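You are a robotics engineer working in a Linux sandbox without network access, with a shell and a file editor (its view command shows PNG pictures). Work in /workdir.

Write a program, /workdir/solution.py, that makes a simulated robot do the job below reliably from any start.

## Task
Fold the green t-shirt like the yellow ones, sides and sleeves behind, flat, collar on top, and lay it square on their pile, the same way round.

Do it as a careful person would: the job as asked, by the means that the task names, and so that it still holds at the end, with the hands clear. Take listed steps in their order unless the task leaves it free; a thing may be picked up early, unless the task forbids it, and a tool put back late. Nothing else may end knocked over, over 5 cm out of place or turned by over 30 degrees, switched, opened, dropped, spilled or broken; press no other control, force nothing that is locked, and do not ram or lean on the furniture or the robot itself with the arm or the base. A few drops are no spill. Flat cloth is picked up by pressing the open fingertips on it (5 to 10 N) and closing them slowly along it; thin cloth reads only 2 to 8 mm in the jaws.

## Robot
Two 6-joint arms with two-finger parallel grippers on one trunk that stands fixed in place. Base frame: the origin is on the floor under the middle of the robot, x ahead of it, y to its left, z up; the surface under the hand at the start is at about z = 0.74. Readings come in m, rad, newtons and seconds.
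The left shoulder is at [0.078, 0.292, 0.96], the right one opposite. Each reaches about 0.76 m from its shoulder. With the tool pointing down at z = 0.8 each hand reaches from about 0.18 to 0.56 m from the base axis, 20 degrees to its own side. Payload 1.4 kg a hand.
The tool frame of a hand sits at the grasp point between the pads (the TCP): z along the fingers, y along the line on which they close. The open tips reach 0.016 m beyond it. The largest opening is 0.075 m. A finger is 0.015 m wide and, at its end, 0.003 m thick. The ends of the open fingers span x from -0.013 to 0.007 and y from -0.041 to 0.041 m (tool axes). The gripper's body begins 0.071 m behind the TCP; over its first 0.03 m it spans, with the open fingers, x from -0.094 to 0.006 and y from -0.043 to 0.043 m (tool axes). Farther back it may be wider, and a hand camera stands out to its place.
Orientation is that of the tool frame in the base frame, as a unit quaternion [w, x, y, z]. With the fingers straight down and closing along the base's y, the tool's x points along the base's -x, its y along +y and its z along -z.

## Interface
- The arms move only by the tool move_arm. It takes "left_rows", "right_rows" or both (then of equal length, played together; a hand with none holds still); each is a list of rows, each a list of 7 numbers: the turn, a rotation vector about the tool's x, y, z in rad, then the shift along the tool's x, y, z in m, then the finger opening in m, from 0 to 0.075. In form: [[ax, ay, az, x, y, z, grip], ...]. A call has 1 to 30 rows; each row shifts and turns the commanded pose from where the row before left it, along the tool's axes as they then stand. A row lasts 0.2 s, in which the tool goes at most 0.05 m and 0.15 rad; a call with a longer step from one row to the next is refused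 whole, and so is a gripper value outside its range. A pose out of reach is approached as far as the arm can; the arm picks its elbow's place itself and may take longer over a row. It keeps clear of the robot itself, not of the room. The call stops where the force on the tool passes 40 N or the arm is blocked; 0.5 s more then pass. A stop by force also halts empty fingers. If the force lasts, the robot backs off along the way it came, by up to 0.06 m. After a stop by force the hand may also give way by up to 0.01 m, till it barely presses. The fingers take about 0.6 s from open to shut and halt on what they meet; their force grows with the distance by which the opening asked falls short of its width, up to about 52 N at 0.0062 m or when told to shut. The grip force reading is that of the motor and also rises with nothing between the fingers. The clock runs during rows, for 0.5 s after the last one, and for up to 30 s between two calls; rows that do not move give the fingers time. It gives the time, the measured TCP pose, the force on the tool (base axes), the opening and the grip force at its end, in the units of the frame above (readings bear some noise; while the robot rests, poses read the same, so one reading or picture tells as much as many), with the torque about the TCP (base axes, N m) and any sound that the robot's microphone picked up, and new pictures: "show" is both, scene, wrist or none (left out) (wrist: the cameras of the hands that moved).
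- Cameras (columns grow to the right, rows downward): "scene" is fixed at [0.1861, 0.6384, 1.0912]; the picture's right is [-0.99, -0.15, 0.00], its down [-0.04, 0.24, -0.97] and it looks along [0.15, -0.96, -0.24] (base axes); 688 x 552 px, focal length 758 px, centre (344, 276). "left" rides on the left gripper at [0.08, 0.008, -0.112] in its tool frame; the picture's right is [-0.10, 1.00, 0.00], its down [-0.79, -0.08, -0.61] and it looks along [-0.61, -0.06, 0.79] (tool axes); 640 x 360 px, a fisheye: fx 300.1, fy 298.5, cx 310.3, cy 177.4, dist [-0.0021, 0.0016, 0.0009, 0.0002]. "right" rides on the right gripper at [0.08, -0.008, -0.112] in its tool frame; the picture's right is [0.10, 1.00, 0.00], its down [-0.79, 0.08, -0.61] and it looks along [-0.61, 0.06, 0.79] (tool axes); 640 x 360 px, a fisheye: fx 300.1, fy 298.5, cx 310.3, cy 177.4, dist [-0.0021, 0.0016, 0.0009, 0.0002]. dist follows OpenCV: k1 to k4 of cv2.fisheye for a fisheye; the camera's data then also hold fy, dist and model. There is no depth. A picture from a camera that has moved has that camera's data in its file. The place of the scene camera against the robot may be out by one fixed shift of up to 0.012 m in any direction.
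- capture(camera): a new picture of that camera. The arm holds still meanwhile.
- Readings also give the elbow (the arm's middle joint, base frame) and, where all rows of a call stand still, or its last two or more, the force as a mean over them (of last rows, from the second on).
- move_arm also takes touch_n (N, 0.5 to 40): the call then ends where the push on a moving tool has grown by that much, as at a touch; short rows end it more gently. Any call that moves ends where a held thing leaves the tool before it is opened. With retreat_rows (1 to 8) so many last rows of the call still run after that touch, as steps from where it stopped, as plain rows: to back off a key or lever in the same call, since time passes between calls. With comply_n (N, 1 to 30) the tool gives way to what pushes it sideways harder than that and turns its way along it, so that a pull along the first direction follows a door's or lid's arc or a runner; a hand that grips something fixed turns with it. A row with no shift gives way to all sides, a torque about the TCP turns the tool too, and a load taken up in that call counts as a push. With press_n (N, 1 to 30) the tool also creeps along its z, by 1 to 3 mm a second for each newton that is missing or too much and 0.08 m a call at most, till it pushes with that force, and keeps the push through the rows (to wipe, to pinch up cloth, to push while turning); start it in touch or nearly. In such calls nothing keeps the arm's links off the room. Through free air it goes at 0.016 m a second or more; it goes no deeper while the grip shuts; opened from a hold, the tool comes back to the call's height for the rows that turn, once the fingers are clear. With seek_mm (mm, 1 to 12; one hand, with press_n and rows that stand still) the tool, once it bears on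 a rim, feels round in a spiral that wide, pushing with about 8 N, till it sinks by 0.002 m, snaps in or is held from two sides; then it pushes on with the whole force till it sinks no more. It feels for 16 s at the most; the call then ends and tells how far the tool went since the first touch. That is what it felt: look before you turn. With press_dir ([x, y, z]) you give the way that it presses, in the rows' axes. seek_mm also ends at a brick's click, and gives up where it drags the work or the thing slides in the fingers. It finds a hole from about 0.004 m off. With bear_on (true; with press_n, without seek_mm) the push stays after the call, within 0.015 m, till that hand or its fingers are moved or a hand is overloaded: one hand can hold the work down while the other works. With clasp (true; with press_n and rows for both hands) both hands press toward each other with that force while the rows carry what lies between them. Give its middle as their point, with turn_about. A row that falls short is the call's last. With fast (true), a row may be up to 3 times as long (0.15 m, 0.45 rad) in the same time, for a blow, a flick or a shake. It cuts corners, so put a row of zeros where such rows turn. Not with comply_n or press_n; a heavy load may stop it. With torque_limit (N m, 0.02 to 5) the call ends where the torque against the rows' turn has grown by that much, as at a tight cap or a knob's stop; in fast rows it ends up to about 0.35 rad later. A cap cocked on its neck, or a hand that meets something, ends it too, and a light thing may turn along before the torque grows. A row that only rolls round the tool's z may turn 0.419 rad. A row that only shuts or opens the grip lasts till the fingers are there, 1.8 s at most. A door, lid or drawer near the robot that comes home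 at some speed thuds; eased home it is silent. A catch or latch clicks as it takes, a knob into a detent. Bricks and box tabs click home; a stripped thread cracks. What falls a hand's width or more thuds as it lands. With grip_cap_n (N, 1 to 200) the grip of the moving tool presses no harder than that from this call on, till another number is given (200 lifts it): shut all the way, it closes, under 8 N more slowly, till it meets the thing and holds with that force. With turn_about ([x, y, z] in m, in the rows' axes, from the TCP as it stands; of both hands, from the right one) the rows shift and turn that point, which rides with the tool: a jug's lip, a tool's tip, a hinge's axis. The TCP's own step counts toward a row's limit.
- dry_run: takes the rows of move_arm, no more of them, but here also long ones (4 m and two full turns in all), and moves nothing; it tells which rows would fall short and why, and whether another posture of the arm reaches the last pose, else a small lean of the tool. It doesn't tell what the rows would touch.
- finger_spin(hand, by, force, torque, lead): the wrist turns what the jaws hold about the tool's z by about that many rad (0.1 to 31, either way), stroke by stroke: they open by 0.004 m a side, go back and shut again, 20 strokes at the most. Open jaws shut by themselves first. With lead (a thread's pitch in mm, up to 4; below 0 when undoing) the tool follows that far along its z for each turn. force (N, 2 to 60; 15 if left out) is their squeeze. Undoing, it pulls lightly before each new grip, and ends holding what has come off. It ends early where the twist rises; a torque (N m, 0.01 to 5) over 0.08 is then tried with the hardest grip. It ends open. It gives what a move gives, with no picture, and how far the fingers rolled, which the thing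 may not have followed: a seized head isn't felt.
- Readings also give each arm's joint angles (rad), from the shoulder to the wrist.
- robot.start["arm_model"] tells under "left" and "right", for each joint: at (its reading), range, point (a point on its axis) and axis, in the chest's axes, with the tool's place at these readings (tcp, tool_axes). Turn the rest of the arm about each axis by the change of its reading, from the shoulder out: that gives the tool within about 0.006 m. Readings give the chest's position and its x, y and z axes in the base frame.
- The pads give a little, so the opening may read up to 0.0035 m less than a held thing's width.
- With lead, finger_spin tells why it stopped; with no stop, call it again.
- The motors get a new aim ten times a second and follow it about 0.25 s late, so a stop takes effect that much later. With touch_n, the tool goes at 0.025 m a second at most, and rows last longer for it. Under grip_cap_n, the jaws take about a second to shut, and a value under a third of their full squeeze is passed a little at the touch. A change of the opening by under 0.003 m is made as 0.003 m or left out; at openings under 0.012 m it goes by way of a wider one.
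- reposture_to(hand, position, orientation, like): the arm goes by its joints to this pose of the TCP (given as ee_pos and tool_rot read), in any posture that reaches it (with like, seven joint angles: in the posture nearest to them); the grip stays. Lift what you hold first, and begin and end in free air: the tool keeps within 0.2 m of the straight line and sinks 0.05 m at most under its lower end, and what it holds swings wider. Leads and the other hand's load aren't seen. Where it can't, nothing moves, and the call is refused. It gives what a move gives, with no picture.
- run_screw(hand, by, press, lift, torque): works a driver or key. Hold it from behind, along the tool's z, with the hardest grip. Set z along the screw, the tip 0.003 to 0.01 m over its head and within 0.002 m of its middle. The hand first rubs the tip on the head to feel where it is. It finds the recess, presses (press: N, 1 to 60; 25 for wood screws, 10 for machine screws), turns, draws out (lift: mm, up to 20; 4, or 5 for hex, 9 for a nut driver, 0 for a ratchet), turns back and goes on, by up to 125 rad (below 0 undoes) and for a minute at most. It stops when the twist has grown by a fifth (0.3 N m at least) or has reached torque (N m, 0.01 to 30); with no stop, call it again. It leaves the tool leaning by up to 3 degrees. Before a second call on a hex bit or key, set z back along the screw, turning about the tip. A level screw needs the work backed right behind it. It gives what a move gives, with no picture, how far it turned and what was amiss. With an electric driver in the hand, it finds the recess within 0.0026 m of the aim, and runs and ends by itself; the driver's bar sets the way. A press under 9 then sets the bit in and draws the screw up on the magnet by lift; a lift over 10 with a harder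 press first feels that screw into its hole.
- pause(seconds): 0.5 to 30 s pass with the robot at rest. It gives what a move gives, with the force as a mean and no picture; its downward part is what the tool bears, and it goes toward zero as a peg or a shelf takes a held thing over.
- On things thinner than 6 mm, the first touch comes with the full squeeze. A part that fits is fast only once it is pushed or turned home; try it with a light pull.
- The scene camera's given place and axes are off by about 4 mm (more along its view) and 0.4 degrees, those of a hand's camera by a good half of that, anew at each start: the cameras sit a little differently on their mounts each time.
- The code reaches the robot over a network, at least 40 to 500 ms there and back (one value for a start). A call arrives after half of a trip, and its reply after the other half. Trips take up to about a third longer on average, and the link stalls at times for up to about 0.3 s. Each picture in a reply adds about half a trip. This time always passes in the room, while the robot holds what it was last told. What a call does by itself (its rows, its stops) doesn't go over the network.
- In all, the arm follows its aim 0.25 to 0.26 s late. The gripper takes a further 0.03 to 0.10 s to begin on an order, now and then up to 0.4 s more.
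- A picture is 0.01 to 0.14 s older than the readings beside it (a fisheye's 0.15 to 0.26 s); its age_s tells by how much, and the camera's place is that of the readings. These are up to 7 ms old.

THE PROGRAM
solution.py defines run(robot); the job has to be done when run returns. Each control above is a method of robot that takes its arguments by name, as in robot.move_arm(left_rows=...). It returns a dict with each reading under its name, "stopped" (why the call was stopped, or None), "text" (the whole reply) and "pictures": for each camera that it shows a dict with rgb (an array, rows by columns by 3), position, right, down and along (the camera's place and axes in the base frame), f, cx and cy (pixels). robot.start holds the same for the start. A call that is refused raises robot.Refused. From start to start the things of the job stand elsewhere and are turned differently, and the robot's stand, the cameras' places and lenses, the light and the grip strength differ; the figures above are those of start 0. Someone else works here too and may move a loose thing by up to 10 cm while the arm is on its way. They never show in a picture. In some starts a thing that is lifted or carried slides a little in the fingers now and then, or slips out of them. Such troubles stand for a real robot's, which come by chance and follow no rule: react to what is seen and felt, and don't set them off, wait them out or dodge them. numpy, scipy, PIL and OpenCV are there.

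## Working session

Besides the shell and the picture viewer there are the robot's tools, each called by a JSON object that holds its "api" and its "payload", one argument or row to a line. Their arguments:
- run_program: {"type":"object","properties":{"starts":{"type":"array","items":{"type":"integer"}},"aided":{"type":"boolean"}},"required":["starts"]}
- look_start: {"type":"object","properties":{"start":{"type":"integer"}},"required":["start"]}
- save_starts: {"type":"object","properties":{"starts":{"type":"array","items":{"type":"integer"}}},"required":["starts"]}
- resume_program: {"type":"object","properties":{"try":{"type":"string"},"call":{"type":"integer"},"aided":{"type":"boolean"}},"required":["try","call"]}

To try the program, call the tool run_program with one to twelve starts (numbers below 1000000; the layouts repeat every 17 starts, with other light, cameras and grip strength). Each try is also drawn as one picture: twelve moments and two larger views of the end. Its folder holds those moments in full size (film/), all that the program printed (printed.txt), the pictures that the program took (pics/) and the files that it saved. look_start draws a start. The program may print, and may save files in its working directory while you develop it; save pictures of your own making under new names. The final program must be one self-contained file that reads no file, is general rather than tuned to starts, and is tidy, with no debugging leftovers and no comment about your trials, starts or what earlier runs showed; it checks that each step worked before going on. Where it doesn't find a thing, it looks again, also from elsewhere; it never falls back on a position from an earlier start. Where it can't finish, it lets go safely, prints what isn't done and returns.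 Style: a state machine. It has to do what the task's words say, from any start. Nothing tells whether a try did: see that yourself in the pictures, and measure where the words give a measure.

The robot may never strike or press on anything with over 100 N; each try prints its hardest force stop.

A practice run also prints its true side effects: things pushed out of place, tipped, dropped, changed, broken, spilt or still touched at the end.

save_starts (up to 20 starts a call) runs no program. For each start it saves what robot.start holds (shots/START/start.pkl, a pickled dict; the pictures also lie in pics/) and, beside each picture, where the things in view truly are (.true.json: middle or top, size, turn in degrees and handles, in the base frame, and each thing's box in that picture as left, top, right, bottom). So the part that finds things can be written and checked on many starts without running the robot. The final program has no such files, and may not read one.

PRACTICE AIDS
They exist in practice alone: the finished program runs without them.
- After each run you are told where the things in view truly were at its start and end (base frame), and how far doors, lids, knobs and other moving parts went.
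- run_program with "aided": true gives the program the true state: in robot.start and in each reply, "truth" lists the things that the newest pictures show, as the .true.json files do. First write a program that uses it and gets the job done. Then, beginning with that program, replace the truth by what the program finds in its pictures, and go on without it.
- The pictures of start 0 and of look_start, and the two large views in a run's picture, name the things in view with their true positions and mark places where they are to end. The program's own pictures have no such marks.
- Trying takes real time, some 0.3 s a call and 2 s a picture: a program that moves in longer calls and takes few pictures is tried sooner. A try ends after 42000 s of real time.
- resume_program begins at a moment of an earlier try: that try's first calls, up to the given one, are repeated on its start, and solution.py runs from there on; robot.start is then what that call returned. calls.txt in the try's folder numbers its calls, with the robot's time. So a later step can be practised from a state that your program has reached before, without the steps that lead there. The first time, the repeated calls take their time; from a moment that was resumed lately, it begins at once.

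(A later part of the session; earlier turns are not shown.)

```bash
cd /workdir; cat src/b_camera.py
```

```text
# ------------------------------------------------------------------ pictures

# Half the outline of the spread shirt: (along the shirt from its hem, across from its middle).
HALF_SHIRT = np.array([[0, .1505], [.2305, .150], [.217, .188], [.298, .2365], [.306, .2305], [.3485, .1523],
                       [.3854, .064], [.396, .05], [.3845, .027]])
SHIRT = np.vstack([HALF_SHIRT * [1, -1], [[.382, 0]], HALF_SHIRT[::-1]])
CLOTH = TABLE + 0.002
# The same for a folded shirt of the pile, from its middle.
HALF_FOLDED = np.array([[-.097, .02], [-.093, .055], [-.082, .08], [.06, .086], [.074, .075], [.08, .06], [.091, .047]])
FOLDED = np.vstack([HALF_FOLDED * [1, -1], [[.085, 0]], HALF_FOLDED[::-1]])


class Spot:
    """A place and heading (degrees) on the table, with axes u ahead and v to the left."""

    def __init__(self, x, y, heading):
        self.origin, self.heading = np.array([x, y], float), float(heading)
        self.axes = turn([0, 0, np.radians(heading)])[:2, :2]

    def world(self, points):
        return self.origin + np.asarray(points) @ self.axes.T

    def local(self, points):
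        return (np.asarray(points)[..., :2] - self.origin) @ self.axes

    def moved(self, u, v, heading=0):
        return Spot(*self.world([u, v]), self.heading + heading)

    def shift(self, u, v, up):
        return np.r_[self.axes @ [u, v], up]

    def pose(self, u, v, height, heading=0, tilt=0, lean=0):
        return np.r_[self.world([u, v]), TABLE + height, self.heading + heading, tilt, lean]


class Pile(Spot):
    """The pile of folded shirts, with u toward the collar."""

    length, width, height = 0.199, 0.18, 0.041

    def distance(self, points):
        beyond = np.concatenate([abs(self.local(points)) - [self.length / 2, self.width / 2],
                                 points[..., 2:] - TABLE - self.height], -1)
        return np.linalg.norm(np.maximum(beyond, 0), axis=-1) + np.minimum(beyond.max(-1), 0)


PILE_TOP = TABLE + Pile.height
PILE_RIM = PILE_TOP - 0.01


def outside(points, polygon):
    """Signed distances of points from an anticlockwise polygon."""
    sides = np.roll(polygon, -1, 0) - polygon
    offsets = points[:, None] - polygon
    offsets = offsets - np.clip((offsets * sides).sum(-1) / (sides ** 2).sum(-1), 0, 1)[..., None] * sides
    nearest = (offsets ** 2).sum(-1).argmin(1)
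    offsets, sides = offsets[np.arange(len(points)), nearest], sides[nearest]
    return np.linalg.norm(offsets, axis=1) * np.sign(offsets[:, 0] * sides[:, 1] - offsets[:, 1] * sides[:, 0])


def balanced(rgb, clear):
    """The smoothed picture with the camera's colour cast taken out, as judged by the light grey table."""
    rgb = cv2.GaussianBlur(rgb.astype(np.float32), (0, 0), 0.9)
    colours = rgb[clear]
    table = np.median(colours[colours[:, 2] >= np.percentile(colours[:, 2], 75)], axis=0) + 1
    return rgb * np.clip(table[1] / table * [1.05, 1, 0.91], 0.87, 1.13).astype(np.float32)


def cleaned(mask):
    return cv2.morphologyEx(mask.astype(np.uint8), cv2.MORPH_OPEN, np.ones((3, 3), np.uint8))


def grown(mask, pixels, border=0):
    return cv2.dilate(mask.astype(np.uint8), np.ones((2 * pixels + 1,) * 2, np.uint8), borderValue=border) > 0


def touching(mask, other):
    """The patches of mask that reach into other."""
    _, labels = cv2.connectedComponents(mask.astype(np.uint8))
    return mask & np.isin(labels, labels[mask & other])


def blobs(score, low, high):
    """The patches where score is over low and on average over high."""
    _, labels = cv2.connectedComponents(cleaned(score > low))
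    sizes = np.bincount(labels.ravel())
    return ((sizes > 150) & (np.bincount(labels.ravel(), score.ravel()) > high * sizes))[labels] & (labels > 0)


def rim(mask, hue, clear):
    """The clear pixels on the rim of mask, each moved to where the hue has half faded."""
    contours, _ = cv2.findContours(mask.astype(np.uint8), cv2.RETR_EXTERNAL, cv2.CHAIN_APPROX_NONE)
    pixels = np.vstack([np.zeros((0, 2), int)] + [contour[::3, 0] for contour in contours])
    pixels = pixels[clear[pixels[:, 1], pixels[:, 0]]]
    if not len(pixels):
        return pixels.astype(float)
    slope = np.stack(np.gradient(cv2.GaussianBlur(mask.astype(np.float32), (0, 0), 2))[::-1], -1)
    outward = -slope[pixels[:, 1], pixels[:, 0]]
    outward /= np.linalg.norm(outward, axis=1, keepdims=True) + 1e-9
    steps = np.arange(-4, 4.01, 0.25)
    line = (pixels[:, None] + outward[:, None] * steps[:, None]).astype(np.float32)
    profile = cv2.remap(hue, line[..., 0], line[..., 1], cv2.INTER_LINEAR)
    inside = (profile > (profile[:, :1] + profile[:, -1:]) / 2).sum(1)
    return pixels + outward * (steps[0] + 0.25 * inside - 0.125)[:, None]


class View:
    """A picture of a hand's camera."""

    FINGER = np.array([[.007, 0, .016], [.007, .003, .016], [-.06, 0, -.06], [.006, .031, -.058], [.006, .02, -.1]])

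    def __init__(self, body, hand, picture):
        self.hand, self.arm, self.picture = hand, body.arms[hand], picture
        self.place, self.frame = body.reading(hand)
        axes = Rotation.from_matrix(np.array([picture["right"], picture["down"], picture["along"]]).T).as_matrix()
        self.mount = (picture["position"] - self.place) @ self.frame, self.frame.T @ axes
        self.focus = np.array([picture["f"], picture.get("fy", picture["f"])])
        self.centre = np.array([picture["cx"], picture["cy"]])
        self.clear = ~grown(self.hidden(body.reply[hand + "_gripper_width"]), 5, border=1)
        red, green, blue = cv2.split(balanced(picture["rgb"], self.clear))
        self.masks = {"green": blobs(np.minimum(green - red, green - blue) / (green + 8), 0.11, 0.15),
                      "yellow": blobs((np.minimum(red, green) - blue) / (green + 8), 0.3, 0.41)}
        covered = grown(self.masks["green"], 5)
        rims = {"green": rim(self.masks["green"], 2 * green - red - blue, self.clear),
                "yellow": rim(self.masks["yellow"], green - blue, self.clear & ~covered),
                "under green": rim(touching(self.masks["yellow"], covered), green - blue, self.clear & ~covered)}
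        self.rims = {name: self.rays(pixels) for name, pixels in rims.items()}
        self.bright = red > 0.45 * np.percentile(red, 95)
        self.masks["table"] = covered | self.bright & (red - blue < 0.27 * green)

    def hidden(self, opening):
        """The pixels that show the hand itself or lie outside the lens."""
        rows, columns = self.picture["rgb"].shape[:2]
        mask = np.ones((rows, columns), np.uint8)
        cv2.circle(mask, self.centre.astype(int).tolist(), int(1.04 * self.focus[0]), 0, -1)
        mask[int(0.73 * rows):] = 1
        place, frame = self.arm.as_true(self.place, self.frame)
        for side in (1, -1):
            corners = self.pixels(place + ((self.FINGER + [0, opening / 2, 0]) * [1, side, 1]) @ frame.T)
            cv2.fillConvexPoly(mask, cv2.convexHull(corners.astype(np.int32)), 1)
        return mask

    def bend(self, angle):
        return np.polyval([*self.picture["dist"][::-1], 1], angle ** 2)

    def rays(self, pixels):
        flat = (pixels - self.centre) / self.focus
        radius = np.linalg.norm(flat, axis=1) + 1e-9
        angle = radius / self.bend(radius / self.bend(radius))
        return np.c_[flat * (np.sin(angle) / radius)[:, None], np.cos(angle)]

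    def camera(self, error=None):
        place, frame = self.arm.as_true(self.place, self.frame, error)
        return place + frame @ self.mount[0], frame @ self.mount[1]

    def ground(self, rays, z, error=None):
        """Where rays meet the level z."""
        place, axes = self.camera(error)
        rays = rays @ axes.T
        return place + rays * ((z - place[2]) / np.minimum(rays[:, 2], -0.02))[:, None]

    def pixels(self, points):
        place, axes = self.camera()
        seen = (points - place) @ axes
        radius = np.linalg.norm(seen[..., :2], axis=-1) + 1e-9
        angle = np.arctan2(radius, seen[..., 2])
        return self.centre + self.focus * seen[..., :2] * (angle * self.bend(angle) / radius)[..., None]

    def sample(self, mask, flat, z):
        """The mask at the places flat on the level z."""
        pixels = self.pixels(np.concatenate([flat, flat[..., :1] * 0 + z], -1)).astype(np.float32)
        return cv2.remap(mask.astype(np.uint8), pixels[..., 0], pixels[..., 1], cv2.INTER_NEAREST) > 0

    def rim_near(self, colour, z, spot, outline):
        """Every other ray to the rim of this colour near an outline that lies at spot on the level z."""
        rays = self.rims[colour][::2]
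        return rays[abs(outside(spot.local(self.ground(rays, z)), outline)) < 0.06]

    def misfit(self, rays, z, spot, outline, error=None):
        """By about how many pixels rays miss an outline that lies at spot on the level z."""
        points, (place, _) = self.ground(rays, z, error), self.camera(error)
        reach = np.linalg.norm(points - place, axis=1)
        return outside(spot.local(points), outline) * self.focus[0] * np.sqrt((place[2] - z) / reach ** 3)


def search(views, colour, z, outline, headings=range(-180, 180, 6)):
    """The rough place of an outline of this colour on the table, and the share of it that is seen filled."""
    cell = 0.008
    flat = np.dstack(np.mgrid[-0.1:1.0:cell, -0.9:0.7:cell])
    votes, counts = 0, 0
    for view in views:
        mask = view.masks[colour]
        weight = np.linalg.norm(np.dstack([flat, flat[..., 0] * 0 + z]) - view.camera()[0], axis=-1) ** -3
        yes, no = view.sample(mask, flat, z), view.sample(view.bright & ~mask, flat, z)
        votes, counts = votes + weight * yes - weight * no, counts + weight * (yes | no)
    evidence, found = (votes / (counts + 1)).astype(np.float32), []
    middle = (outline.min(0) + outline.max(0)) / 2
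    half = int(np.linalg.norm(outline - middle, axis=1).max() / cell) + 1
    for heading in headings:
        corners = Spot(0, 0, heading).world(outline - middle)[:, ::-1] / cell + half
        stencil = cv2.fillPoly(np.zeros((2 * half + 1,) * 2, np.float32), [np.round(corners).astype(np.int32)], 1)
        scores = cv2.filter2D(evidence, -1, stencil / stencil.sum())
        best = np.unravel_index(scores.argmax(), scores.shape)
        found.append((Spot(*flat[best], heading).moved(*-middle), scores[best]))
    return max(found, key=lambda item: item[1])


def settle(misfits, stiffness, scales=(12, 4, 1.5)):
    """Least squares, ever less tolerant of outliers; springs of this stiffness hold the unknowns at zero."""
    def residuals(x, scale):
        misses = misfits(x) / scale
        return np.r_[scale * np.sign(misses) * np.sqrt(np.log1p(misses ** 2)), stiffness * x]

    x = np.zeros(len(stiffness))
    for scale in scales:
        x = least_squares(residuals, x, args=[scale], max_nfev=12, ftol=1e-3).x
    return x


def find_shirt(views):
    """The spread shirt's place. Its outline also tells the errors of the wrists, which are set here."""
    rough, score = search(views, "green", CLOTH, SHIRT)
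    rims = [(view, view.rim_near("green", CLOTH, rough, SHIRT)) for view in views]
    if score < 0.5 or {view.hand for view, rays in rims if len(rays) > 10} != set(HANDS):
        return None

    def unpack(x):
        return rough.moved(*x[:3] * [0.02, 0.02, 4]), dict(zip(HANDS, 0.05 * x[3:].reshape(2, 3)))

    def misfits(x):
        spot, errors = unpack(x)
        return np.concatenate([view.misfit(rays, CLOTH, spot, SHIRT, errors[view.hand]) for view, rays in rims])

    x = settle(misfits, [0] * 3 + [4] * 6)
    if np.median(abs(misfits(x))) > 3.5:
        return None
    spot, errors = unpack(x)
    for view in views:
        view.arm.error = errors[view.hand]
    return spot


def find_table_edge(views):
    """How far ahead of the robot the table begins."""
    flat = np.dstack(np.mgrid[0.18:0.32:0.002, -0.15:0.2:0.005])
    table = sum(view.sample(view.clear & view.masks["table"], flat, TABLE).sum(1) for view in views)
    other = sum(view.sample(view.clear & ~view.masks["table"], flat, TABLE).sum(1) for view in views)
    return flat[np.cumsum(other - table).argmax(), 0, 0]


def find_pile(views):
    """The pile's place. Its outline and its print, which lies toward the fold, tell where the collar is."""
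    rough, score = search(views, "yellow", PILE_RIM, FOLDED)
    rims = [(view, view.rim_near("yellow", PILE_RIM, rough, FOLDED)) for view in views]
    if score < 0.4 or sum(len(rays) for _, rays in rims) < 20:
        return None
    fits = []
    for quarter in range(4):
        def place(x):
            return rough.moved(*x[:3] * [0.01, 0.01, 4] + [0, 0, 90 * quarter])

        def misfits(x):
            outline = FOLDED * (1 + 0.03 * x[3:])
            return np.concatenate([view.misfit(rays, PILE_RIM, place(x), outline) for view, rays in rims])

        x = settle(misfits, [0, 0, 0, 1, 1], (12, 4))
        patch = place(x).world(np.dstack(np.mgrid[-.085:-.02:.004, -.035:.035:.004]))
        printed = np.mean([view.sample(view.bright & ~view.masks["yellow"], patch, PILE_TOP) for view in views])
        fits.append((np.minimum(abs(misfits(x)), 6).mean() - 10 * printed, place(x)))
    spot = min(fits, key=lambda fit: fit[0])[1]
    return Pile(*spot.origin, wrapped(spot.heading))


def follow_pile(views, pile):
    """The covered pile, moved as little as takes in all the yellow that shows beside the green."""
    points = np.vstack([view.ground(view.rims["under green"], PILE_RIM) for view in views])
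    points = points[pile.distance(points) < 0.15]

    def place(x):
        return pile.moved(*x * [0.01, 0.01, 2])

    spot = place(settle(lambda x: np.maximum(outside(place(x).local(points), FOLDED) - 0.006, 0) / 0.002, [2] * 3))
    return Pile(*spot.origin, spot.heading)


def find_pack(views, expected, z):
    """The rectangle round the folded shirt: its middle, headed about as expected, and its size."""
    cell = 0.002
    flat = expected.world(np.dstack(np.mgrid[-0.3:0.3:cell, -0.3:0.3:cell]))
    green = np.array([view.sample(view.masks["green"], flat, z) for view in views])
    other = np.array([view.sample(view.clear & ~view.masks["green"], flat, z) for view in views])
    contours = cv2.findContours(cleaned(green.any(0) & ~other.any(0)), cv2.RETR_EXTERNAL, cv2.CHAIN_APPROX_SIMPLE)[0]
    contours = [contour for contour in contours if cv2.contourArea(contour) * cell ** 2 > 0.01]
    if not contours:
        return None, None
    columns, rows = cv2.convexHull(max(contours, key=cv2.contourArea))[:, 0].T
    hull = flat[rows, columns]
    sides = (hull - np.roll(hull, 1, 0)) @ expected.axes @ [1, 1j]
    spot = expected.moved(0, 0, np.angle((sides ** 4 / abs(sides) ** 2.7).sum(), deg=True) / 4)
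    local = spot.local(hull)
    return spot.moved(*(local.min(0) + local.max(0)) / 2), np.ptp(local, axis=0) + cell


def rim_points(views, z):
    return np.vstack([view.ground(view.rims["green"], z) for view in views])[:, :2]


def onto_rim(points, spot, window=0.012, reach=0.025, share=50):
    """spot moved along its u onto the rim that runs across it within reach; None if none is seen."""
    local = spot.local(points)
    near = (abs(local) < [reach, window]).all(1)
    return spot.moved(np.percentile(local[near, 0], share), 0) if near.sum() >= 3 else None


def onto_fold(points, spot):
    """The same for the shirt's fold, whose rim is notched by the print."""
    return onto_rim(points, spot, 0.045, share=85)


def onto_shoulder(points, spot, side):
    """The same for a shoulder, at the place where the finger behind the rim stands just within the folded side."""
    finger = spot.moved(-0.033, 0, 75 * side)
    edge = onto_rim(points, finger, 0.008, 0.04, 75)
    if edge:
        spot = spot.moved(0, side * min(finger.local(edge.origin)[0] - 0.0135, 0.006))
    return onto_rim(points, spot, share=85)


def onto_corner(points, spot, window=0.035, reach=0.03):
    """spot moved onto the corner of the rim that points along its u; None if none is seen."""
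    local = spot.local(points)
    local = local[(abs(local) < [reach, window]).all(1)]
    if len(local) < 6:
        return None
    tip = np.sort(local[:, 0])[-2]
    return spot.moved(tip, np.median(local[local[:, 0] > tip - 0.01, 1]))


def fit_part(points, spot, outline, about, radius):
    """spot moved so that the part of the outline round the point about lies on the rim."""
    for scale in (radius / 8, 0.006, 0.003):
        pivot = spot.moved(*about)
        near = points[np.linalg.norm(points - pivot.origin, axis=1) < radius + 2 * scale]
        if len(near) < 12:
            return spot

        def place(x):
            return pivot.moved(*x * [0.01, 0.01, 5]).moved(*-np.array(about))

        spot = place(settle(lambda x: outside(place(x).local(near), outline) / scale, [0.005 / scale] * 3, [1]))
    return spot
```

```bash
cd /workdir/dev; cat harness.py lib.py; cat c30.py; cat c38.py; cat r2.py | head -60
```

```text
# ---------------------------------------------------------------- development harness
import os as _os, pickle as _pickle, time as _time, sys as _sys
np.set_printoptions(precision=3, suppress=True, linewidth=200)
_out = None
def say(*a):
    global _out
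    if _out is None: _out = open('say.txt', 'w')
    _print(*a, file=_out, flush=True)
_print = print
def print(*a): _print(*a); say('PRINT', *a)
def start_no(): return int(_os.getcwd().split('start')[-1].split('_')[0])
def run_no(): return int(_os.getcwd().split('/')[-1].split('_')[0])
def truth(r, name):
    t = r.get('truth')
    if isinstance(t, dict): t = t.get('things')
    return [x for x in (t or []) if name in x['name']]
def mm(a): return str((np.asarray(a) * 1000).round().astype(int).tolist()).replace(' ', '')
Spot.__repr__ = lambda s: f'<{s.origin[0]:.3f},{s.origin[1]:.3f},{s.heading:.1f}>'
JOB = [None]
def tag():
    f, names = _sys._getframe(1), []
    while f: names.append(f.f_code.co_name); f = f.f_back
    names = [n for n in names[::-1] if hasattr(Job, n) or hasattr(Hands, n)]
    names = [n for n in names if n not in ('run', 'call', 'play', 'follow', 'travel', 'look', 'locate', 'look_over', 'look_round', 'lay_over', '__init__', 'set_pack')]
    names = [n for i, n in enumerate(names) if i == 0 or n != names[i - 1]]
    if names and JOB[0] and hasattr(JOB[0], names[0]): names[0] += str(JOB[0].tried(getattr(JOB[0], names[0])))
    return '.'.join(names)
class Spy:
    def __init__(s, robot):
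        s.r = robot; s.start = robot.start; s.Refused = robot.Refused; s.log = []; s.t0 = _time.time(); s.body = None; s.last = robot.start; s.told = ''
        s.keep(robot.start, 'start')
    def keep(s, r, t=None):
        d = {k: v for k, v in r.items() if k != 'text'}; d['tag'] = t or tag(); d.setdefault('pictures', None)
        if s.body:
            d['error'] = {h: a.error.copy() for h, a in s.body.arms.items()}
            d['job'] = {k: [*v.origin.tolist(), v.heading] for k, v in dict(vars(JOB[0]), pile=JOB[0].pile).items() if isinstance(v, Spot)}
        s.log.append(d)
    def move_arm(s, **kw):
        t = tag(); j = JOB[0]
        told = f'  KNOW shirt {j.shirt} neck {j.neck} pack {j.pack} pile {j.pile} bulge {getattr(j,"bulge",None)}'
        if told != s.told: say(told); s.told = told
        if any(t.endswith(e) for e in PICTURES): kw.setdefault('show', 'both' if t.endswith('carry') else 'wrist')
        r = s.r.move_arm(**kw); s.last = r; s.keep(r, t)
        n = len(kw.get('left_rows') or kw['right_rows'])
        msg = f"{len(s.log)-1} {t} n={n} t={r['time']:.1f} rt={_time.time()-s.t0:.0f}"
        old = s.body.reply; s.body.reply = r
        for h in HANDS:
            if kw.get(h + '_rows'):
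                p = s.body.pose(h); dp = s.body.reading(h)[0] - s.body.arms[h].place
                msg += f" | {h[0]} {mm(p*[1,1,1,.001,.001,.001])} d{mm(dp)} F{mm(np.array(r[h+'_wrist_force'])/1000)} w={r[h+'_gripper_width']*1000:.1f}/{r[h+'_grasp_force']:.0f}"
        s.body.reply = old
        say(msg)
        short = [k[:20] + ': ' + str(r[k]) for k in r if 'out of reach' in k]
        if r['stopped'] or short: say('  STOP', t, r['stopped'], short)
        g = truth(r, 'green')
        if g and r.get('pictures') and t.startswith('check'):
            y = [y for y in truth(r, 'yellow') if y['centre'][2] > .76]; g = g[0]
            S = Spot(*y[0]['centre'][:2], y[0]['yaw'] + 90) if 'pile' in t and y else j.pack or j.shirt
            for key in ('own_corners', 'corners'):
                P = np.array(g[key] + [g['neck']]); say('  RES', t, S, g['top_z'], key[:3], mm(np.c_[S.local(P), P[:, 2] - TABLE]))
        if t.endswith('views') and t.startswith('check'): s.save()
        return r
    def capture(s, camera):
        r = s.r.capture(camera=camera); d = dict(s.last); d.update(r); s.keep(d); return r
    def __getattr__(s, k): return getattr(s.r, k)
    def save(s): _pickle.dump(s.log, open('log.pkl', 'wb'))
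PICTURES = ['pinch.press', 'pinch.still', 'carry']
def run(robot):
    spy = Spy(robot); job = JOB[0] = Trial(spy); spy.body = job.hands
    try: job.run()
    finally: spy.save()
import sys,glob,re,pickle,os
exec(open('/workdir/src/a_motion.py').read()); exec(open('/workdir/src/b_camera.py').read())
np.set_printoptions(precision=3,suppress=True,linewidth=170)
def runs(pre,starts='all'):
    R=sorted(glob.glob(f'/workdir/runs/{pre}_*'),key=no); return [r for r in R if (starts=='all' or str(no(r)) in starts.split(',')) and os.path.exists(r+'/log.pkl')]
def no(r): return int(re.findall(r'start(\d+)',r)[0])
def load(r):
    L=pickle.load(open(r+'/log.pkl','rb'))
    for d in L: d['tag']=d['tag'].replace('.set_pack','')
    class R: start=L[0]
    b=Body(R)
    if len(L[-1]['error']['left'])==6:
        if not os.path.exists(r+'/cal.pkl'):
            S=[d for d in L if d['tag']=='survey1.views']; assert find_shirt([view(b,d,h) for d in [L[0],S[0],S[3]] for h in HANDS])
            pickle.dump({h:b.arms[h].error for h in HANDS},open(r+'/cal.pkl','wb'))
        L[-1]['error']=pickle.load(open(r+'/cal.pkl','rb'))
    for h in HANDS: b.arms[h].error=L[-1]['error'][h]
    return L,b
def view(b,d,h,err=None):
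    b.reply=d
    if err is not None: b.arms[h].error=err[h]
    return View(b,h,d['pictures'][h])
def views(L,b,tag,hands=HANDS):
    out=[]
    for h in hands:
        c=[d for d in L if re.fullmatch(tag,d['tag']) and d['pictures'] and h in d['pictures']]
        if c: out.append(view(b,c[-1],h,L[-1]['error']))
    return out
def truth(r,name):
    t=r.get('truth')
    if isinstance(t,dict): t=t.get('things')
    return [x for x in (t or []) if name in x['name']]
def shirt_truth(t):
    c=np.array(t['own_corners']+[t['neck']])[:,:2]
    M=np.array([[0,-.1507],[0,.1507],[.306,.2303],[.306,-.2303],[.385,0]])
    a=M-M.mean(0); b=c-c.mean(0); ang=np.arctan2((a[:,0]*b[:,1]-a[:,1]*b[:,0]).sum(),(a*b).sum())
    return Spot(*c.mean(0),np.degrees(ang)).moved(*-M.mean(0))
from lib import *
rows=[]
for pre in sys.argv[1:]:
  for r in runs(pre):
    L,b=load(r)
    for i,d in enumerate(L):
        if re.fullmatch('fold_half..pinch.still',d['tag']) and 'press' in L[i-1]['tag']:
            k0=max(j for j in range(i) if L[j]['tag'].endswith('pinch.views')); V=L[k0]; g=truth(V,'green')[0]; S=Spot(*g['neck'][:2],V['job']['neck'][2]).moved(-.385,0)
            for h in HANDS:
                if h not in V['pictures']: continue
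                k=SIDE[h]; b.reply=L[i-1]; p=b.pose(h); pl,fr=b.arms[h].as_true(*b.reading(h)); w=L[i-1][h+'_gripper_width']
                c=pl+np.array([[.007,w/2,.016],[.007,-w/2,.016]])@fr.T; c=c[np.argsort(-c[:,0])]; q=S.local(c)*[1,k]*1000
                v=view(b,V,h); P=S.local(rim_points([v],CLOTH))*[1,k]*1000; m=(abs(P[:,0]-q[1,0])<6)&(P[:,1]>40); side=np.median(P[m,1])-q[1,1] if m.any() else 99
                m=(abs(P[:,1]-q[0,1]+3)<3)&(P[:,0]>q[0,0]-25); gap=q[0,0]-P[m,0].max() if m.any() else 99
                b.reply=d; p2=b.pose(h); g2=truth(d,'green'); drag=(S.local(g2[0]['neck'])[0]-.385)*1000 if g2 else 0
                rows.append((h[0],p[5],f"{no(r)} {d['tag'][9]} {h[0]} w {d[h+'_gripper_width']*1000:3.1f} {'MISS' if d[h+'_gripper_width']<.0007 else '    '} lean {p[5]:2.0f} head {k*(p[3]-S.heading):3.0f} tilt {k*p[4]:4.1f} op {w*1000:.0f} zc {1000*(c[0,2]-TABLE):4.1f} dz {1000*(p2[2]-p[2]):4.1f} out {q[0].round()} in {q[1].round()} side {side:3.0f} gap {gap:3.0f} F {L[i-1][h+'_wrist_force'][2]:.0f} drag {drag:.0f} dt {d['time']-L[i-1]['time']:.1f}"))
for r in sorted(rows): print(r[2])
from lib import *
src=open(os.environ.get('SRC','/workdir/src')+'/c_hands.py').read()
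src=re.sub(r"    return drive\((least_squares.*)\)\n",r"    x=\1; print(np.r_[100*x[0],x[1:]].round().astype(int),end=' '); return drive(x)\n",src)
for a in sys.argv[1:]:
    o,n=a.split('=>'); assert o in src; src=src.replace(o,n)
exec(src)
P=[(.371,-.377,6),(.322,-.475,7),(.356,-.458,8),(.494,-.439,11),(.327,-.398,14),(.414,-.454,27),(.31,-.442,-9),(.379,-.352,27),(.373,-.429,-8),(.39,-.284,20),(.418,-.289,-20),(.362,-.458,-35),(.306,-.401,12),(.437,-.449,13),(.488,-.454,-24),(.39,-.432,37),(.476,-.484,-4)]
foot=np.array([.06,-.3])
for i in eval(os.environ.get('I','range(17)')):
    pile=Pile(*P[i]); pack=Spot(.338 if i==10 else .33,(.024 if i==10 else 0),178)
    held=np.array([-.08,-.072]); turning=wrapped(pile.heading-pack.heading+90)-90
    first=Spot(*pack.world(held),pack.heading+bearing(held)); last=Spot(*pile.world(held+[.042,0]),first.heading+turning)
    print(i,end=' '); pl,hd,hi=tow_path(first,last,pile,foot)
    cx=pl[:,0]-np.sqrt(.18**2-(hi-.02)**2)*np.cos(np.radians(hd-48)); tx=pl[:,0]-(.24-.5*(hi-.02))*np.cos(np.radians(hd))
    print('reach',np.linalg.norm(pl-foot,axis=1).max().round(3),'x',pl[:,0].max().round(3),'corner',cx.max().round(3),hi[cx.argmax()].round(2),'tail',tx.max().round(3),'end',(pile.local(pl[-1])-pile.local(last.origin)).round(3),round(hd[-1]-last.heading,1))

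def run_no(): return int(_os.getcwd().split('/')[-1].split('_')[0])
class Y2(Y):
    def tow(s,K,R,opening=.055,inside=.018,high=.03):
        b=s.b; Q=s.Q; C=s.corner(K,R,-137); tag('watch'); s.go({'left':np.array([.50,.22,.93,-100,0,28])})
        P=b.plan({'right':C.pose(-inside,0,0,90,0,5)[None]},[[10,1,15]])[0]; s.contact('pack',P,opening,7,thick=.002); tag('pack shut'); b.still(P,[0.],show='both'); s.r.capture(camera='left')
        p=s.here('right'); A=Spot(*p[:2],C.heading); off=p[3]-A.heading; B=Q.moved(0,0,-137).moved(.118-inside-opening*.4,0)
        xy,th=trailer(A,B); left=np.linalg.norm(np.diff(xy,axis=0),axis=1).sum()*np.linspace(1,0,21)
        z=np.minimum(np.minimum(Q.height+high,Q.height+.015+left*.4),.003+(left[0]-left)*1.2)
        W=np.c_[xy,TABLE+z,th+off,np.minimum(15,np.arange(21)*3),th*0+p[5]]
        for i,(a,c) in enumerate([(0,7),(7,14),(14,20)]):
            w=W[a:c+1].copy(); w[0]=s.here('right',w[0,3]); s.stage(f'carry{i}',w,[[.1,.1,.1],[12,20,20]],step=.018)
        s.release('pack',{'right':np.r_[B.axes@[.04,0],.012]},.035)
    def body(s):
        s.known(); K=Spot(.523,.08,0)
        if run_no()%2==0:
            K,R=s.pack('before',K); s.tow(K,R)
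        else:
            K,R=s.twist('twist1','left',K,s.Q.moved(.01,.27,5),-45); s.haul(K,R)
        s.end()
Y=Y2
```

```bash
cd /workdir; cd dev; export OMP_NUM_THREADS=1; grep -n "tow1" ../runs/023_start10418/say.txt | cut -c1-170; ls ../runs/023_start10418/film; python tags.py 4 300 023 10418,10435,10486 'tow1.carry#0/right' 'tow1.carry#0/scene' 'tow1.carry#-1/right' 'tow1.carry#-1/scene'; python c38.py
```

```text
87:62 tow1.pinch.hover.go n=5 t=108.8 rt=1992 | r [384,71,792,123,0,6] d[2,-3,4] F[-2,-3,1] w=68.0/0
88:63 tow1.pinch.views n=1 t=109.6 rt=1995 | r [385,73,792,123,-1,7] d[2,1,2] F[-2,-2,1] w=68.0/0
89:64 tow1.pinch.press n=3 t=110.9 rt=2015 | r [388,71,757,122,0,7] d[1,-1,4] F[0,0,0] w=52.1/0
90:65 tow1.pinch.press.still n=5 t=112.6 rt=2076 | r [388,71,745,122,0,7] d[2,-1,-7] F[0,-1,9] w=52.1/0
91:66 tow1.pinch.still n=1 t=114.2 rt=2147 | r [388,69,744,121,0,7] d[2,-3,3] F[-3,-3,8] w=5.5/41
92:67 tow1.carry n=23 t=120.1 rt=2372 | r [660,-292,784,44,-1,28] d[5,0,-7] F[4,-1,-1] w=5.0/38
93:68 tow1.carry n=22 t=125.2 rt=2550 | r [413,-470,802,-67,6,12] d[2,3,-5] F[2,-1,-1] w=4.6/36
94:69 tow1.catch_up n=1 t=126.1 rt=2583 | r [415,-476,808,-68,7,13] d[5,0,-6] F[0,1,-2] w=4.6/36
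96:70 tow1.release.still n=1 t=127.1 rt=2615 | r [415,-476,808,-68,7,13] d[5,0,-5] F[0,1,-2] w=34.7/0
97:71 tow1.release n=3 t=128.3 rt=2649 | r [383,-483,844,-69,8,14] d[7,-1,-4] F[1,0,-1] w=34.7/0
00_0s.png
01_18s.png
02_29s.png
03_44s.png
04_57s.png
05_71s.png
06_91s.png
07_106s.png
08_125s.png
09_144s.png
10_160s.png
11_172s.png
(2132, 900)
0 [ 69 -47 -53 -54 -52 -34 -15 -13] reach 0.561 x 0.57 corner 0.624 0.1 tail 0.517 end [-0.  0.] 0.6
1 [ 79 -51 -52 -52 -45 -25  -8 -10] reach 0.557 x 0.569 corner 0.635 0.02 tail 0.506 end [0. 0.] 0.4
2 [ 75 -52 -54 -53 -44 -24 -12 -13] reach 0.552 x 0.562 corner 0.628 0.05 tail 0.507 end [-0.002  0.   ] 0.4
3 [ 74 -48 -46 -41 -34 -26 -23 -14] reach 0.579 x 0.624 corner 0.695 0.12 tail 0.605 end [-0.003  0.   ] 0.8
4 [ 70 -52 -56 -58 -56 -36  -5  -4] reach 0.55 x 0.552 corner 0.602 0.06 tail 0.484 end [0. 0.] 0.4
5 [ 71 -52 -53 -53 -48 -22  -5  -7] reach 0.553 x 0.563 corner 0.623 0.09 tail 0.509 end [-0.  0.] 0.4
6 [ 81 -48 -51 -50 -43 -29 -17 -13] reach 0.563 x 0.579 corner 0.65 0.03 tail 0.523 end [-0.001  0.   ] 0.7
7 [ 59 -55 -61 -63 -58 -35  -9  -2] reach 0.537 x 0.529 corner 0.569 0.11 tail 0.471 end [-0.002 -0.   ] 0.1
8 [ 81 -42 -45 -46 -43 -31 -20 -14] reach 0.589 x 0.613 corner 0.686 0.06 tail 0.564 end [-0.001  0.   ] 0.8
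9 [ 53 -56 -62 -63 -57 -41 -22 -12] reach 0.535 x 0.527 corner 0.566 0.14 tail 0.48 end [-0.001 -0.   ] 0.1
10 [ 73 -41 -44 -44 -47 -43 -35 -18] reach 0.612 x 0.63 corner 0.687 0.1 tail 0.593 end [-0.005  0.   ] 1.3
11 [ 90 -51 -46 -35 -29 -32 -33 -18] reach 0.574 x 0.625 corner 0.717 0.04 tail 0.592 end [-0.006  0.   ] 1.2
12 [ 79 -30 -53 -58 -56 -41   1   0] reach 0.591 x 0.591 corner 0.644 0.02 tail 0.518 end [0.001 0.   ] 0.5
13 [ 72 -51 -52 -47 -38 -24 -18 -14] reach 0.557 x 0.581 corner 0.652 0.09 tail 0.551 end [-0.002  0.   ] 0.7
14 [ 83 -52 -49 -32 -19 -28 -41 -26] reach 0.595 x 0.654 corner 0.73 0.11 tail 0.644 end [-0.011 -0.   ] 2.2
15 [ 67 -54 -59 -60 -55 -24   2   3] reach 0.542 x 0.54 corner 0.588 0.09 tail 0.473 end [-0.002  0.   ] 0.4
16 [ 82 -50 -46 -36 -27 -24 -30 -16] reach 0.581 x 0.638 corner 0.722 0.1 tail 0.622 end [-0.004  0.   ] 1.2
```

View /workdir/dev/v.png

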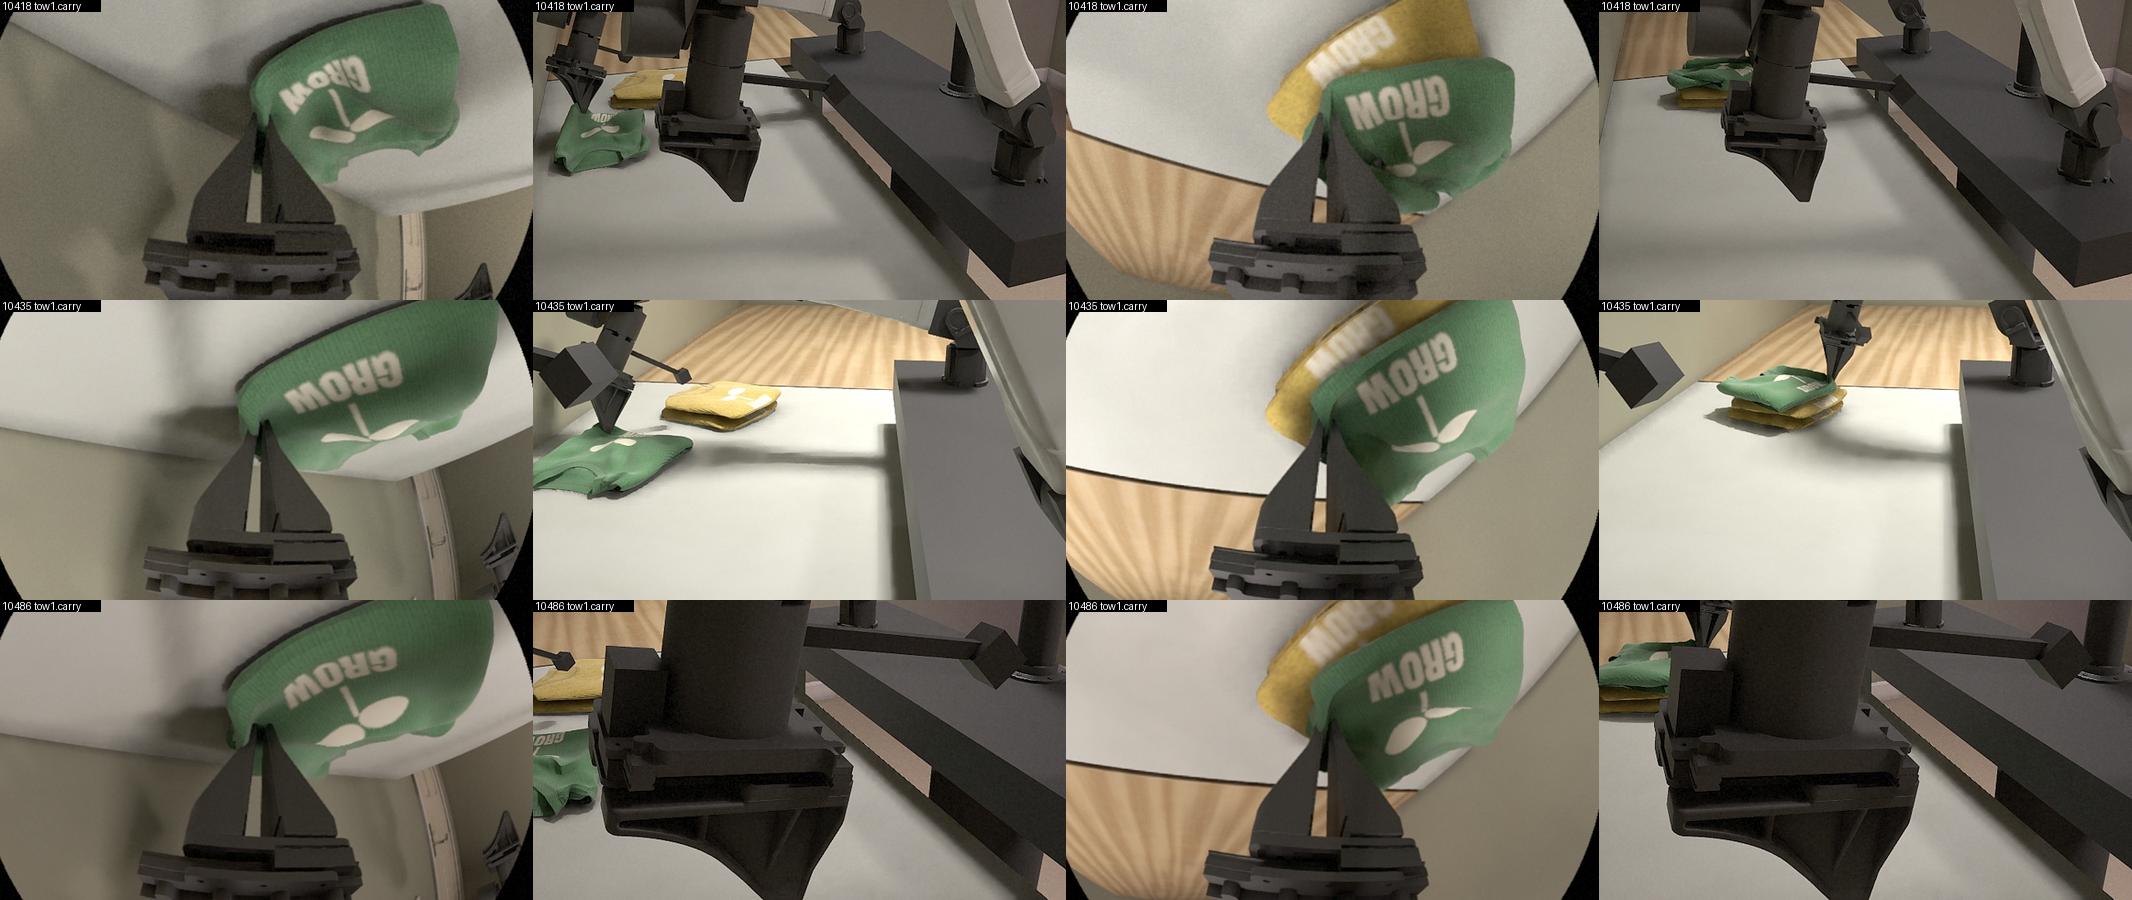

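```bash
cd /workdir/dev; export OMP_NUM_THREADS=1; cat c39.py; python c39.py 022; python c39.py 023; I='[3,8,10,11,14,16]' python c38.py '(headings[-1] - last.heading) / 1.6=>(headings[-1] - last.heading) / 3' '(outer_corner - FARTHEST) / 0.015=>(outer_corner - .70) / 0.01'
```

```text
from lib import *
# landing after the tow and at the end, by own measure
rows=[]
for r in sum([runs(p) for p in sys.argv[1:]],[]):
    if not os.path.exists(r+'/land.pkl'):
        L,b=load(r); out=[]
        for k in (1,2,3,4):
            C=[d for d in L if d['tag']==f'check_pile{k}.views'][-2:]
            if len(C)<2: break
            V=[view(b,d,'right',L[-1]['error']) for d in C]; Q=Pile(*C[-1]['job']['pile']); S,size=find_pack(V,Q,PILE_TOP+.01); Q=follow_pile(V,Q)
            out.append([*Q.local(S.origin)*1000,wrapped(S.heading-Q.heading),*size*1000])
        pickle.dump(out,open(r+'/land.pkl','wb'))
    rows.append((no(r)%17,no(r),' > '.join('%3.0f %3.0f %3.0f (%3.0fx%3.0f)'%tuple(o) for o in pickle.load(open(r+'/land.pkl','rb')))))
for x in sorted(rows): print('%2d %5d %s'%x)
 3 10373  28  13   5 (186x177) >   3  -3   0 (192x184)
 8 10395  23   6   2 (180x199) >   5   6   3 (197x199) >  -2   4   1 (200x202)
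10 10210  31  10   4 (189x182) >  -0  -7  -3 (192x180)
10 10227  33   5   2 (175x189) >  -0   5   5 (196x196) > -14   0  -2 (194x198)
10 10244  32   9   2 (185x176) >  -2  -5  -2 (194x174)
10 10261  32  -5   4 (186x199) >   3   1   0 (192x192)
10 10278  29   9  -1 (179x198) >  -2   3   3 (194x198)
11 10296  34   5   1 (180x182) >   3   0   1 (191x178)
11 10313  33   8   2 (183x190) >  -5   2  -3 (191x188)
14 10333  37 -10  -7 (192x178) >   3  -3  -3 (196x185)
14 10350  41  -0  -2 (195x185) > -12   3   4 (195x183)
16 10369  26   4   2 (182x192) >   5   2   0 (191x194)
 7 10564  26  20   5 (186x190) >   3   2  -3 (192x191)
 9 10549  20  18   9 (184x189) >  -7   1  -2 (187x188)
11 10500  26  15   5 (191x190) >  -5  -5   2 (193x190)
11 10517  37  -1  -3 (183x179) >   4  11   4 (194x176) >  -5   2   0 (192x178)
12 10586  35   4   5 (183x172) >   3  -4  -2 (192x172)
13 10604  39   5  -0 (184x178) >  10  -6  -2 (194x177)
14 10418  24  -6 -11 (201x186) >  11  -2  -6 (198x191) >   3   0  -3 (197x197)
14 10435  11  12  -3 (191x179) >  -6   2  -2 (196x179)
14 10452 
14 10469  16   6  -3 (187x175) >  -3   0  -5 (194x173)
14 10486  19  -3  -6 (190x187) >   4   4   0 (199x190)
16 10539  26   7   7 (184x199) >   4   7   1 (196x195)
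3 [ 73 -49 -47 -41 -34 -26 -23 -14] reach 0.575 x 0.62 corner 0.69 0.12 tail 0.601 end [-0.002  0.   ] 2.2
8 [ 80 -43 -46 -47 -43 -31 -20 -13] reach 0.585 x 0.609 corner 0.681 0.06 tail 0.559 end [-0.  0.] 2.1
10 [ 72 -41 -44 -45 -48 -43 -34 -16] reach 0.611 x 0.627 corner 0.682 0.1 tail 0.59 end [-0.003  0.   ] 3.6
11 [ 88 -52 -49 -36 -28 -31 -34 -18] reach 0.563 x 0.61 corner 0.703 0.05 tail 0.578 end [-0.005 -0.   ] 3.7
14 [ 80 -53 -52 -35 -19 -26 -41 -25] reach 0.575 x 0.634 corner 0.709 0.11 tail 0.626 end [-0.011 -0.   ] 7.9
16 [ 80 -52 -50 -37 -25 -22 -31 -16] reach 0.563 x 0.621 corner 0.703 0.11 tail 0.61 end [-0.004  0.   ] 3.5
```

```bash
cd /workdir/dev; export OMP_NUM_THREADS=1; export I='[3,8,10,11,14,16]'; python c38.py '(outer_corner - FARTHEST) / 0.015=>(outer_corner - .70) / 0.005'; echo; python c38.py '(outer_corner - FARTHEST) / 0.015=>(outer_corner - .70) / 0.004' '/ [0.007, 0.0015]=>/ [0.005, 0.0015]';  echo; python c38.py '(outer_corner - FARTHEST) / 0.015=>(outer_corner - .705) / 0.004' '/ [0.007, 0.0015]=>/ [0.004, 0.0015]'
```

```text
3 [ 74 -48 -46 -41 -34 -26 -23 -14] reach 0.579 x 0.624 corner 0.695 0.12 tail 0.605 end [-0.003  0.   ] 0.8
8 [ 81 -42 -45 -46 -43 -31 -20 -14] reach 0.589 x 0.613 corner 0.686 0.06 tail 0.564 end [-0.001  0.   ] 0.8
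10 [ 73 -41 -44 -44 -47 -43 -35 -18] reach 0.612 x 0.63 corner 0.687 0.1 tail 0.593 end [-0.005  0.   ] 1.3
11 [ 88 -52 -50 -36 -26 -31 -35 -19] reach 0.559 x 0.607 corner 0.701 0.05 tail 0.578 end [-0.006 -0.   ] 1.3
14 [ 81 -53 -53 -36 -17 -22 -44 -30] reach 0.572 x 0.629 corner 0.704 0.14 tail 0.626 end [-0.017 -0.   ] 3.0
16 [ 80 -52 -51 -37 -23 -21 -33 -18] reach 0.561 x 0.62 corner 0.701 0.11 tail 0.612 end [-0.006  0.   ] 1.4

3 [ 74 -49 -46 -40 -34 -26 -24 -15] reach 0.579 x 0.625 corner 0.696 0.12 tail 0.606 end [-0.002  0.   ] 0.9
8 [ 81 -42 -45 -46 -42 -31 -20 -14] reach 0.589 x 0.613 corner 0.686 0.06 tail 0.564 end [-0.001  0.   ] 0.8
10 [ 73 -41 -44 -44 -46 -43 -35 -18] reach 0.612 x 0.631 corner 0.688 0.12 tail 0.594 end [-0.003  0.   ] 1.4
11 [ 88 -52 -50 -36 -26 -31 -36 -20] reach 0.559 x 0.606 corner 0.701 0.05 tail 0.578 end [-0.004 -0.   ] 1.5
14 [ 81 -53 -53 -37 -17 -19 -44 -32] reach 0.572 x 0.627 corner 0.704 0.14 tail 0.625 end [-0.011 -0.   ] 3.6
16 [ 80 -52 -52 -37 -23 -20 -33 -19] reach 0.561 x 0.62 corner 0.701 0.11 tail 0.613 end [-0.004  0.   ] 1.6

3 [ 74 -49 -46 -40 -34 -26 -24 -15] reach 0.579 x 0.625 corner 0.696 0.11 tail 0.606 end [-0.001  0.   ] 0.9
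8 [ 81 -42 -45 -46 -42 -31 -20 -14] reach 0.589 x 0.613 corner 0.686 0.06 tail 0.564 end [-0.  0.] 0.8
10 [ 73 -42 -44 -43 -46 -43 -35 -18] reach 0.612 x 0.631 corner 0.689 0.12 tail 0.595 end [-0.002  0.   ] 1.5
11 [ 89 -52 -49 -35 -26 -31 -35 -20] reach 0.562 x 0.611 corner 0.706 0.05 tail 0.582 end [-0.002 -0.   ] 1.4
14 [ 81 -53 -53 -36 -17 -20 -44 -32] reach 0.578 x 0.633 corner 0.709 0.14 tail 0.63 end [-0.007 -0.   ] 3.5
16 [ 81 -51 -50 -37 -24 -21 -33 -18] reach 0.565 x 0.625 corner 0.706 0.11 tail 0.616 end [-0.002  0.   ] 1.6
```

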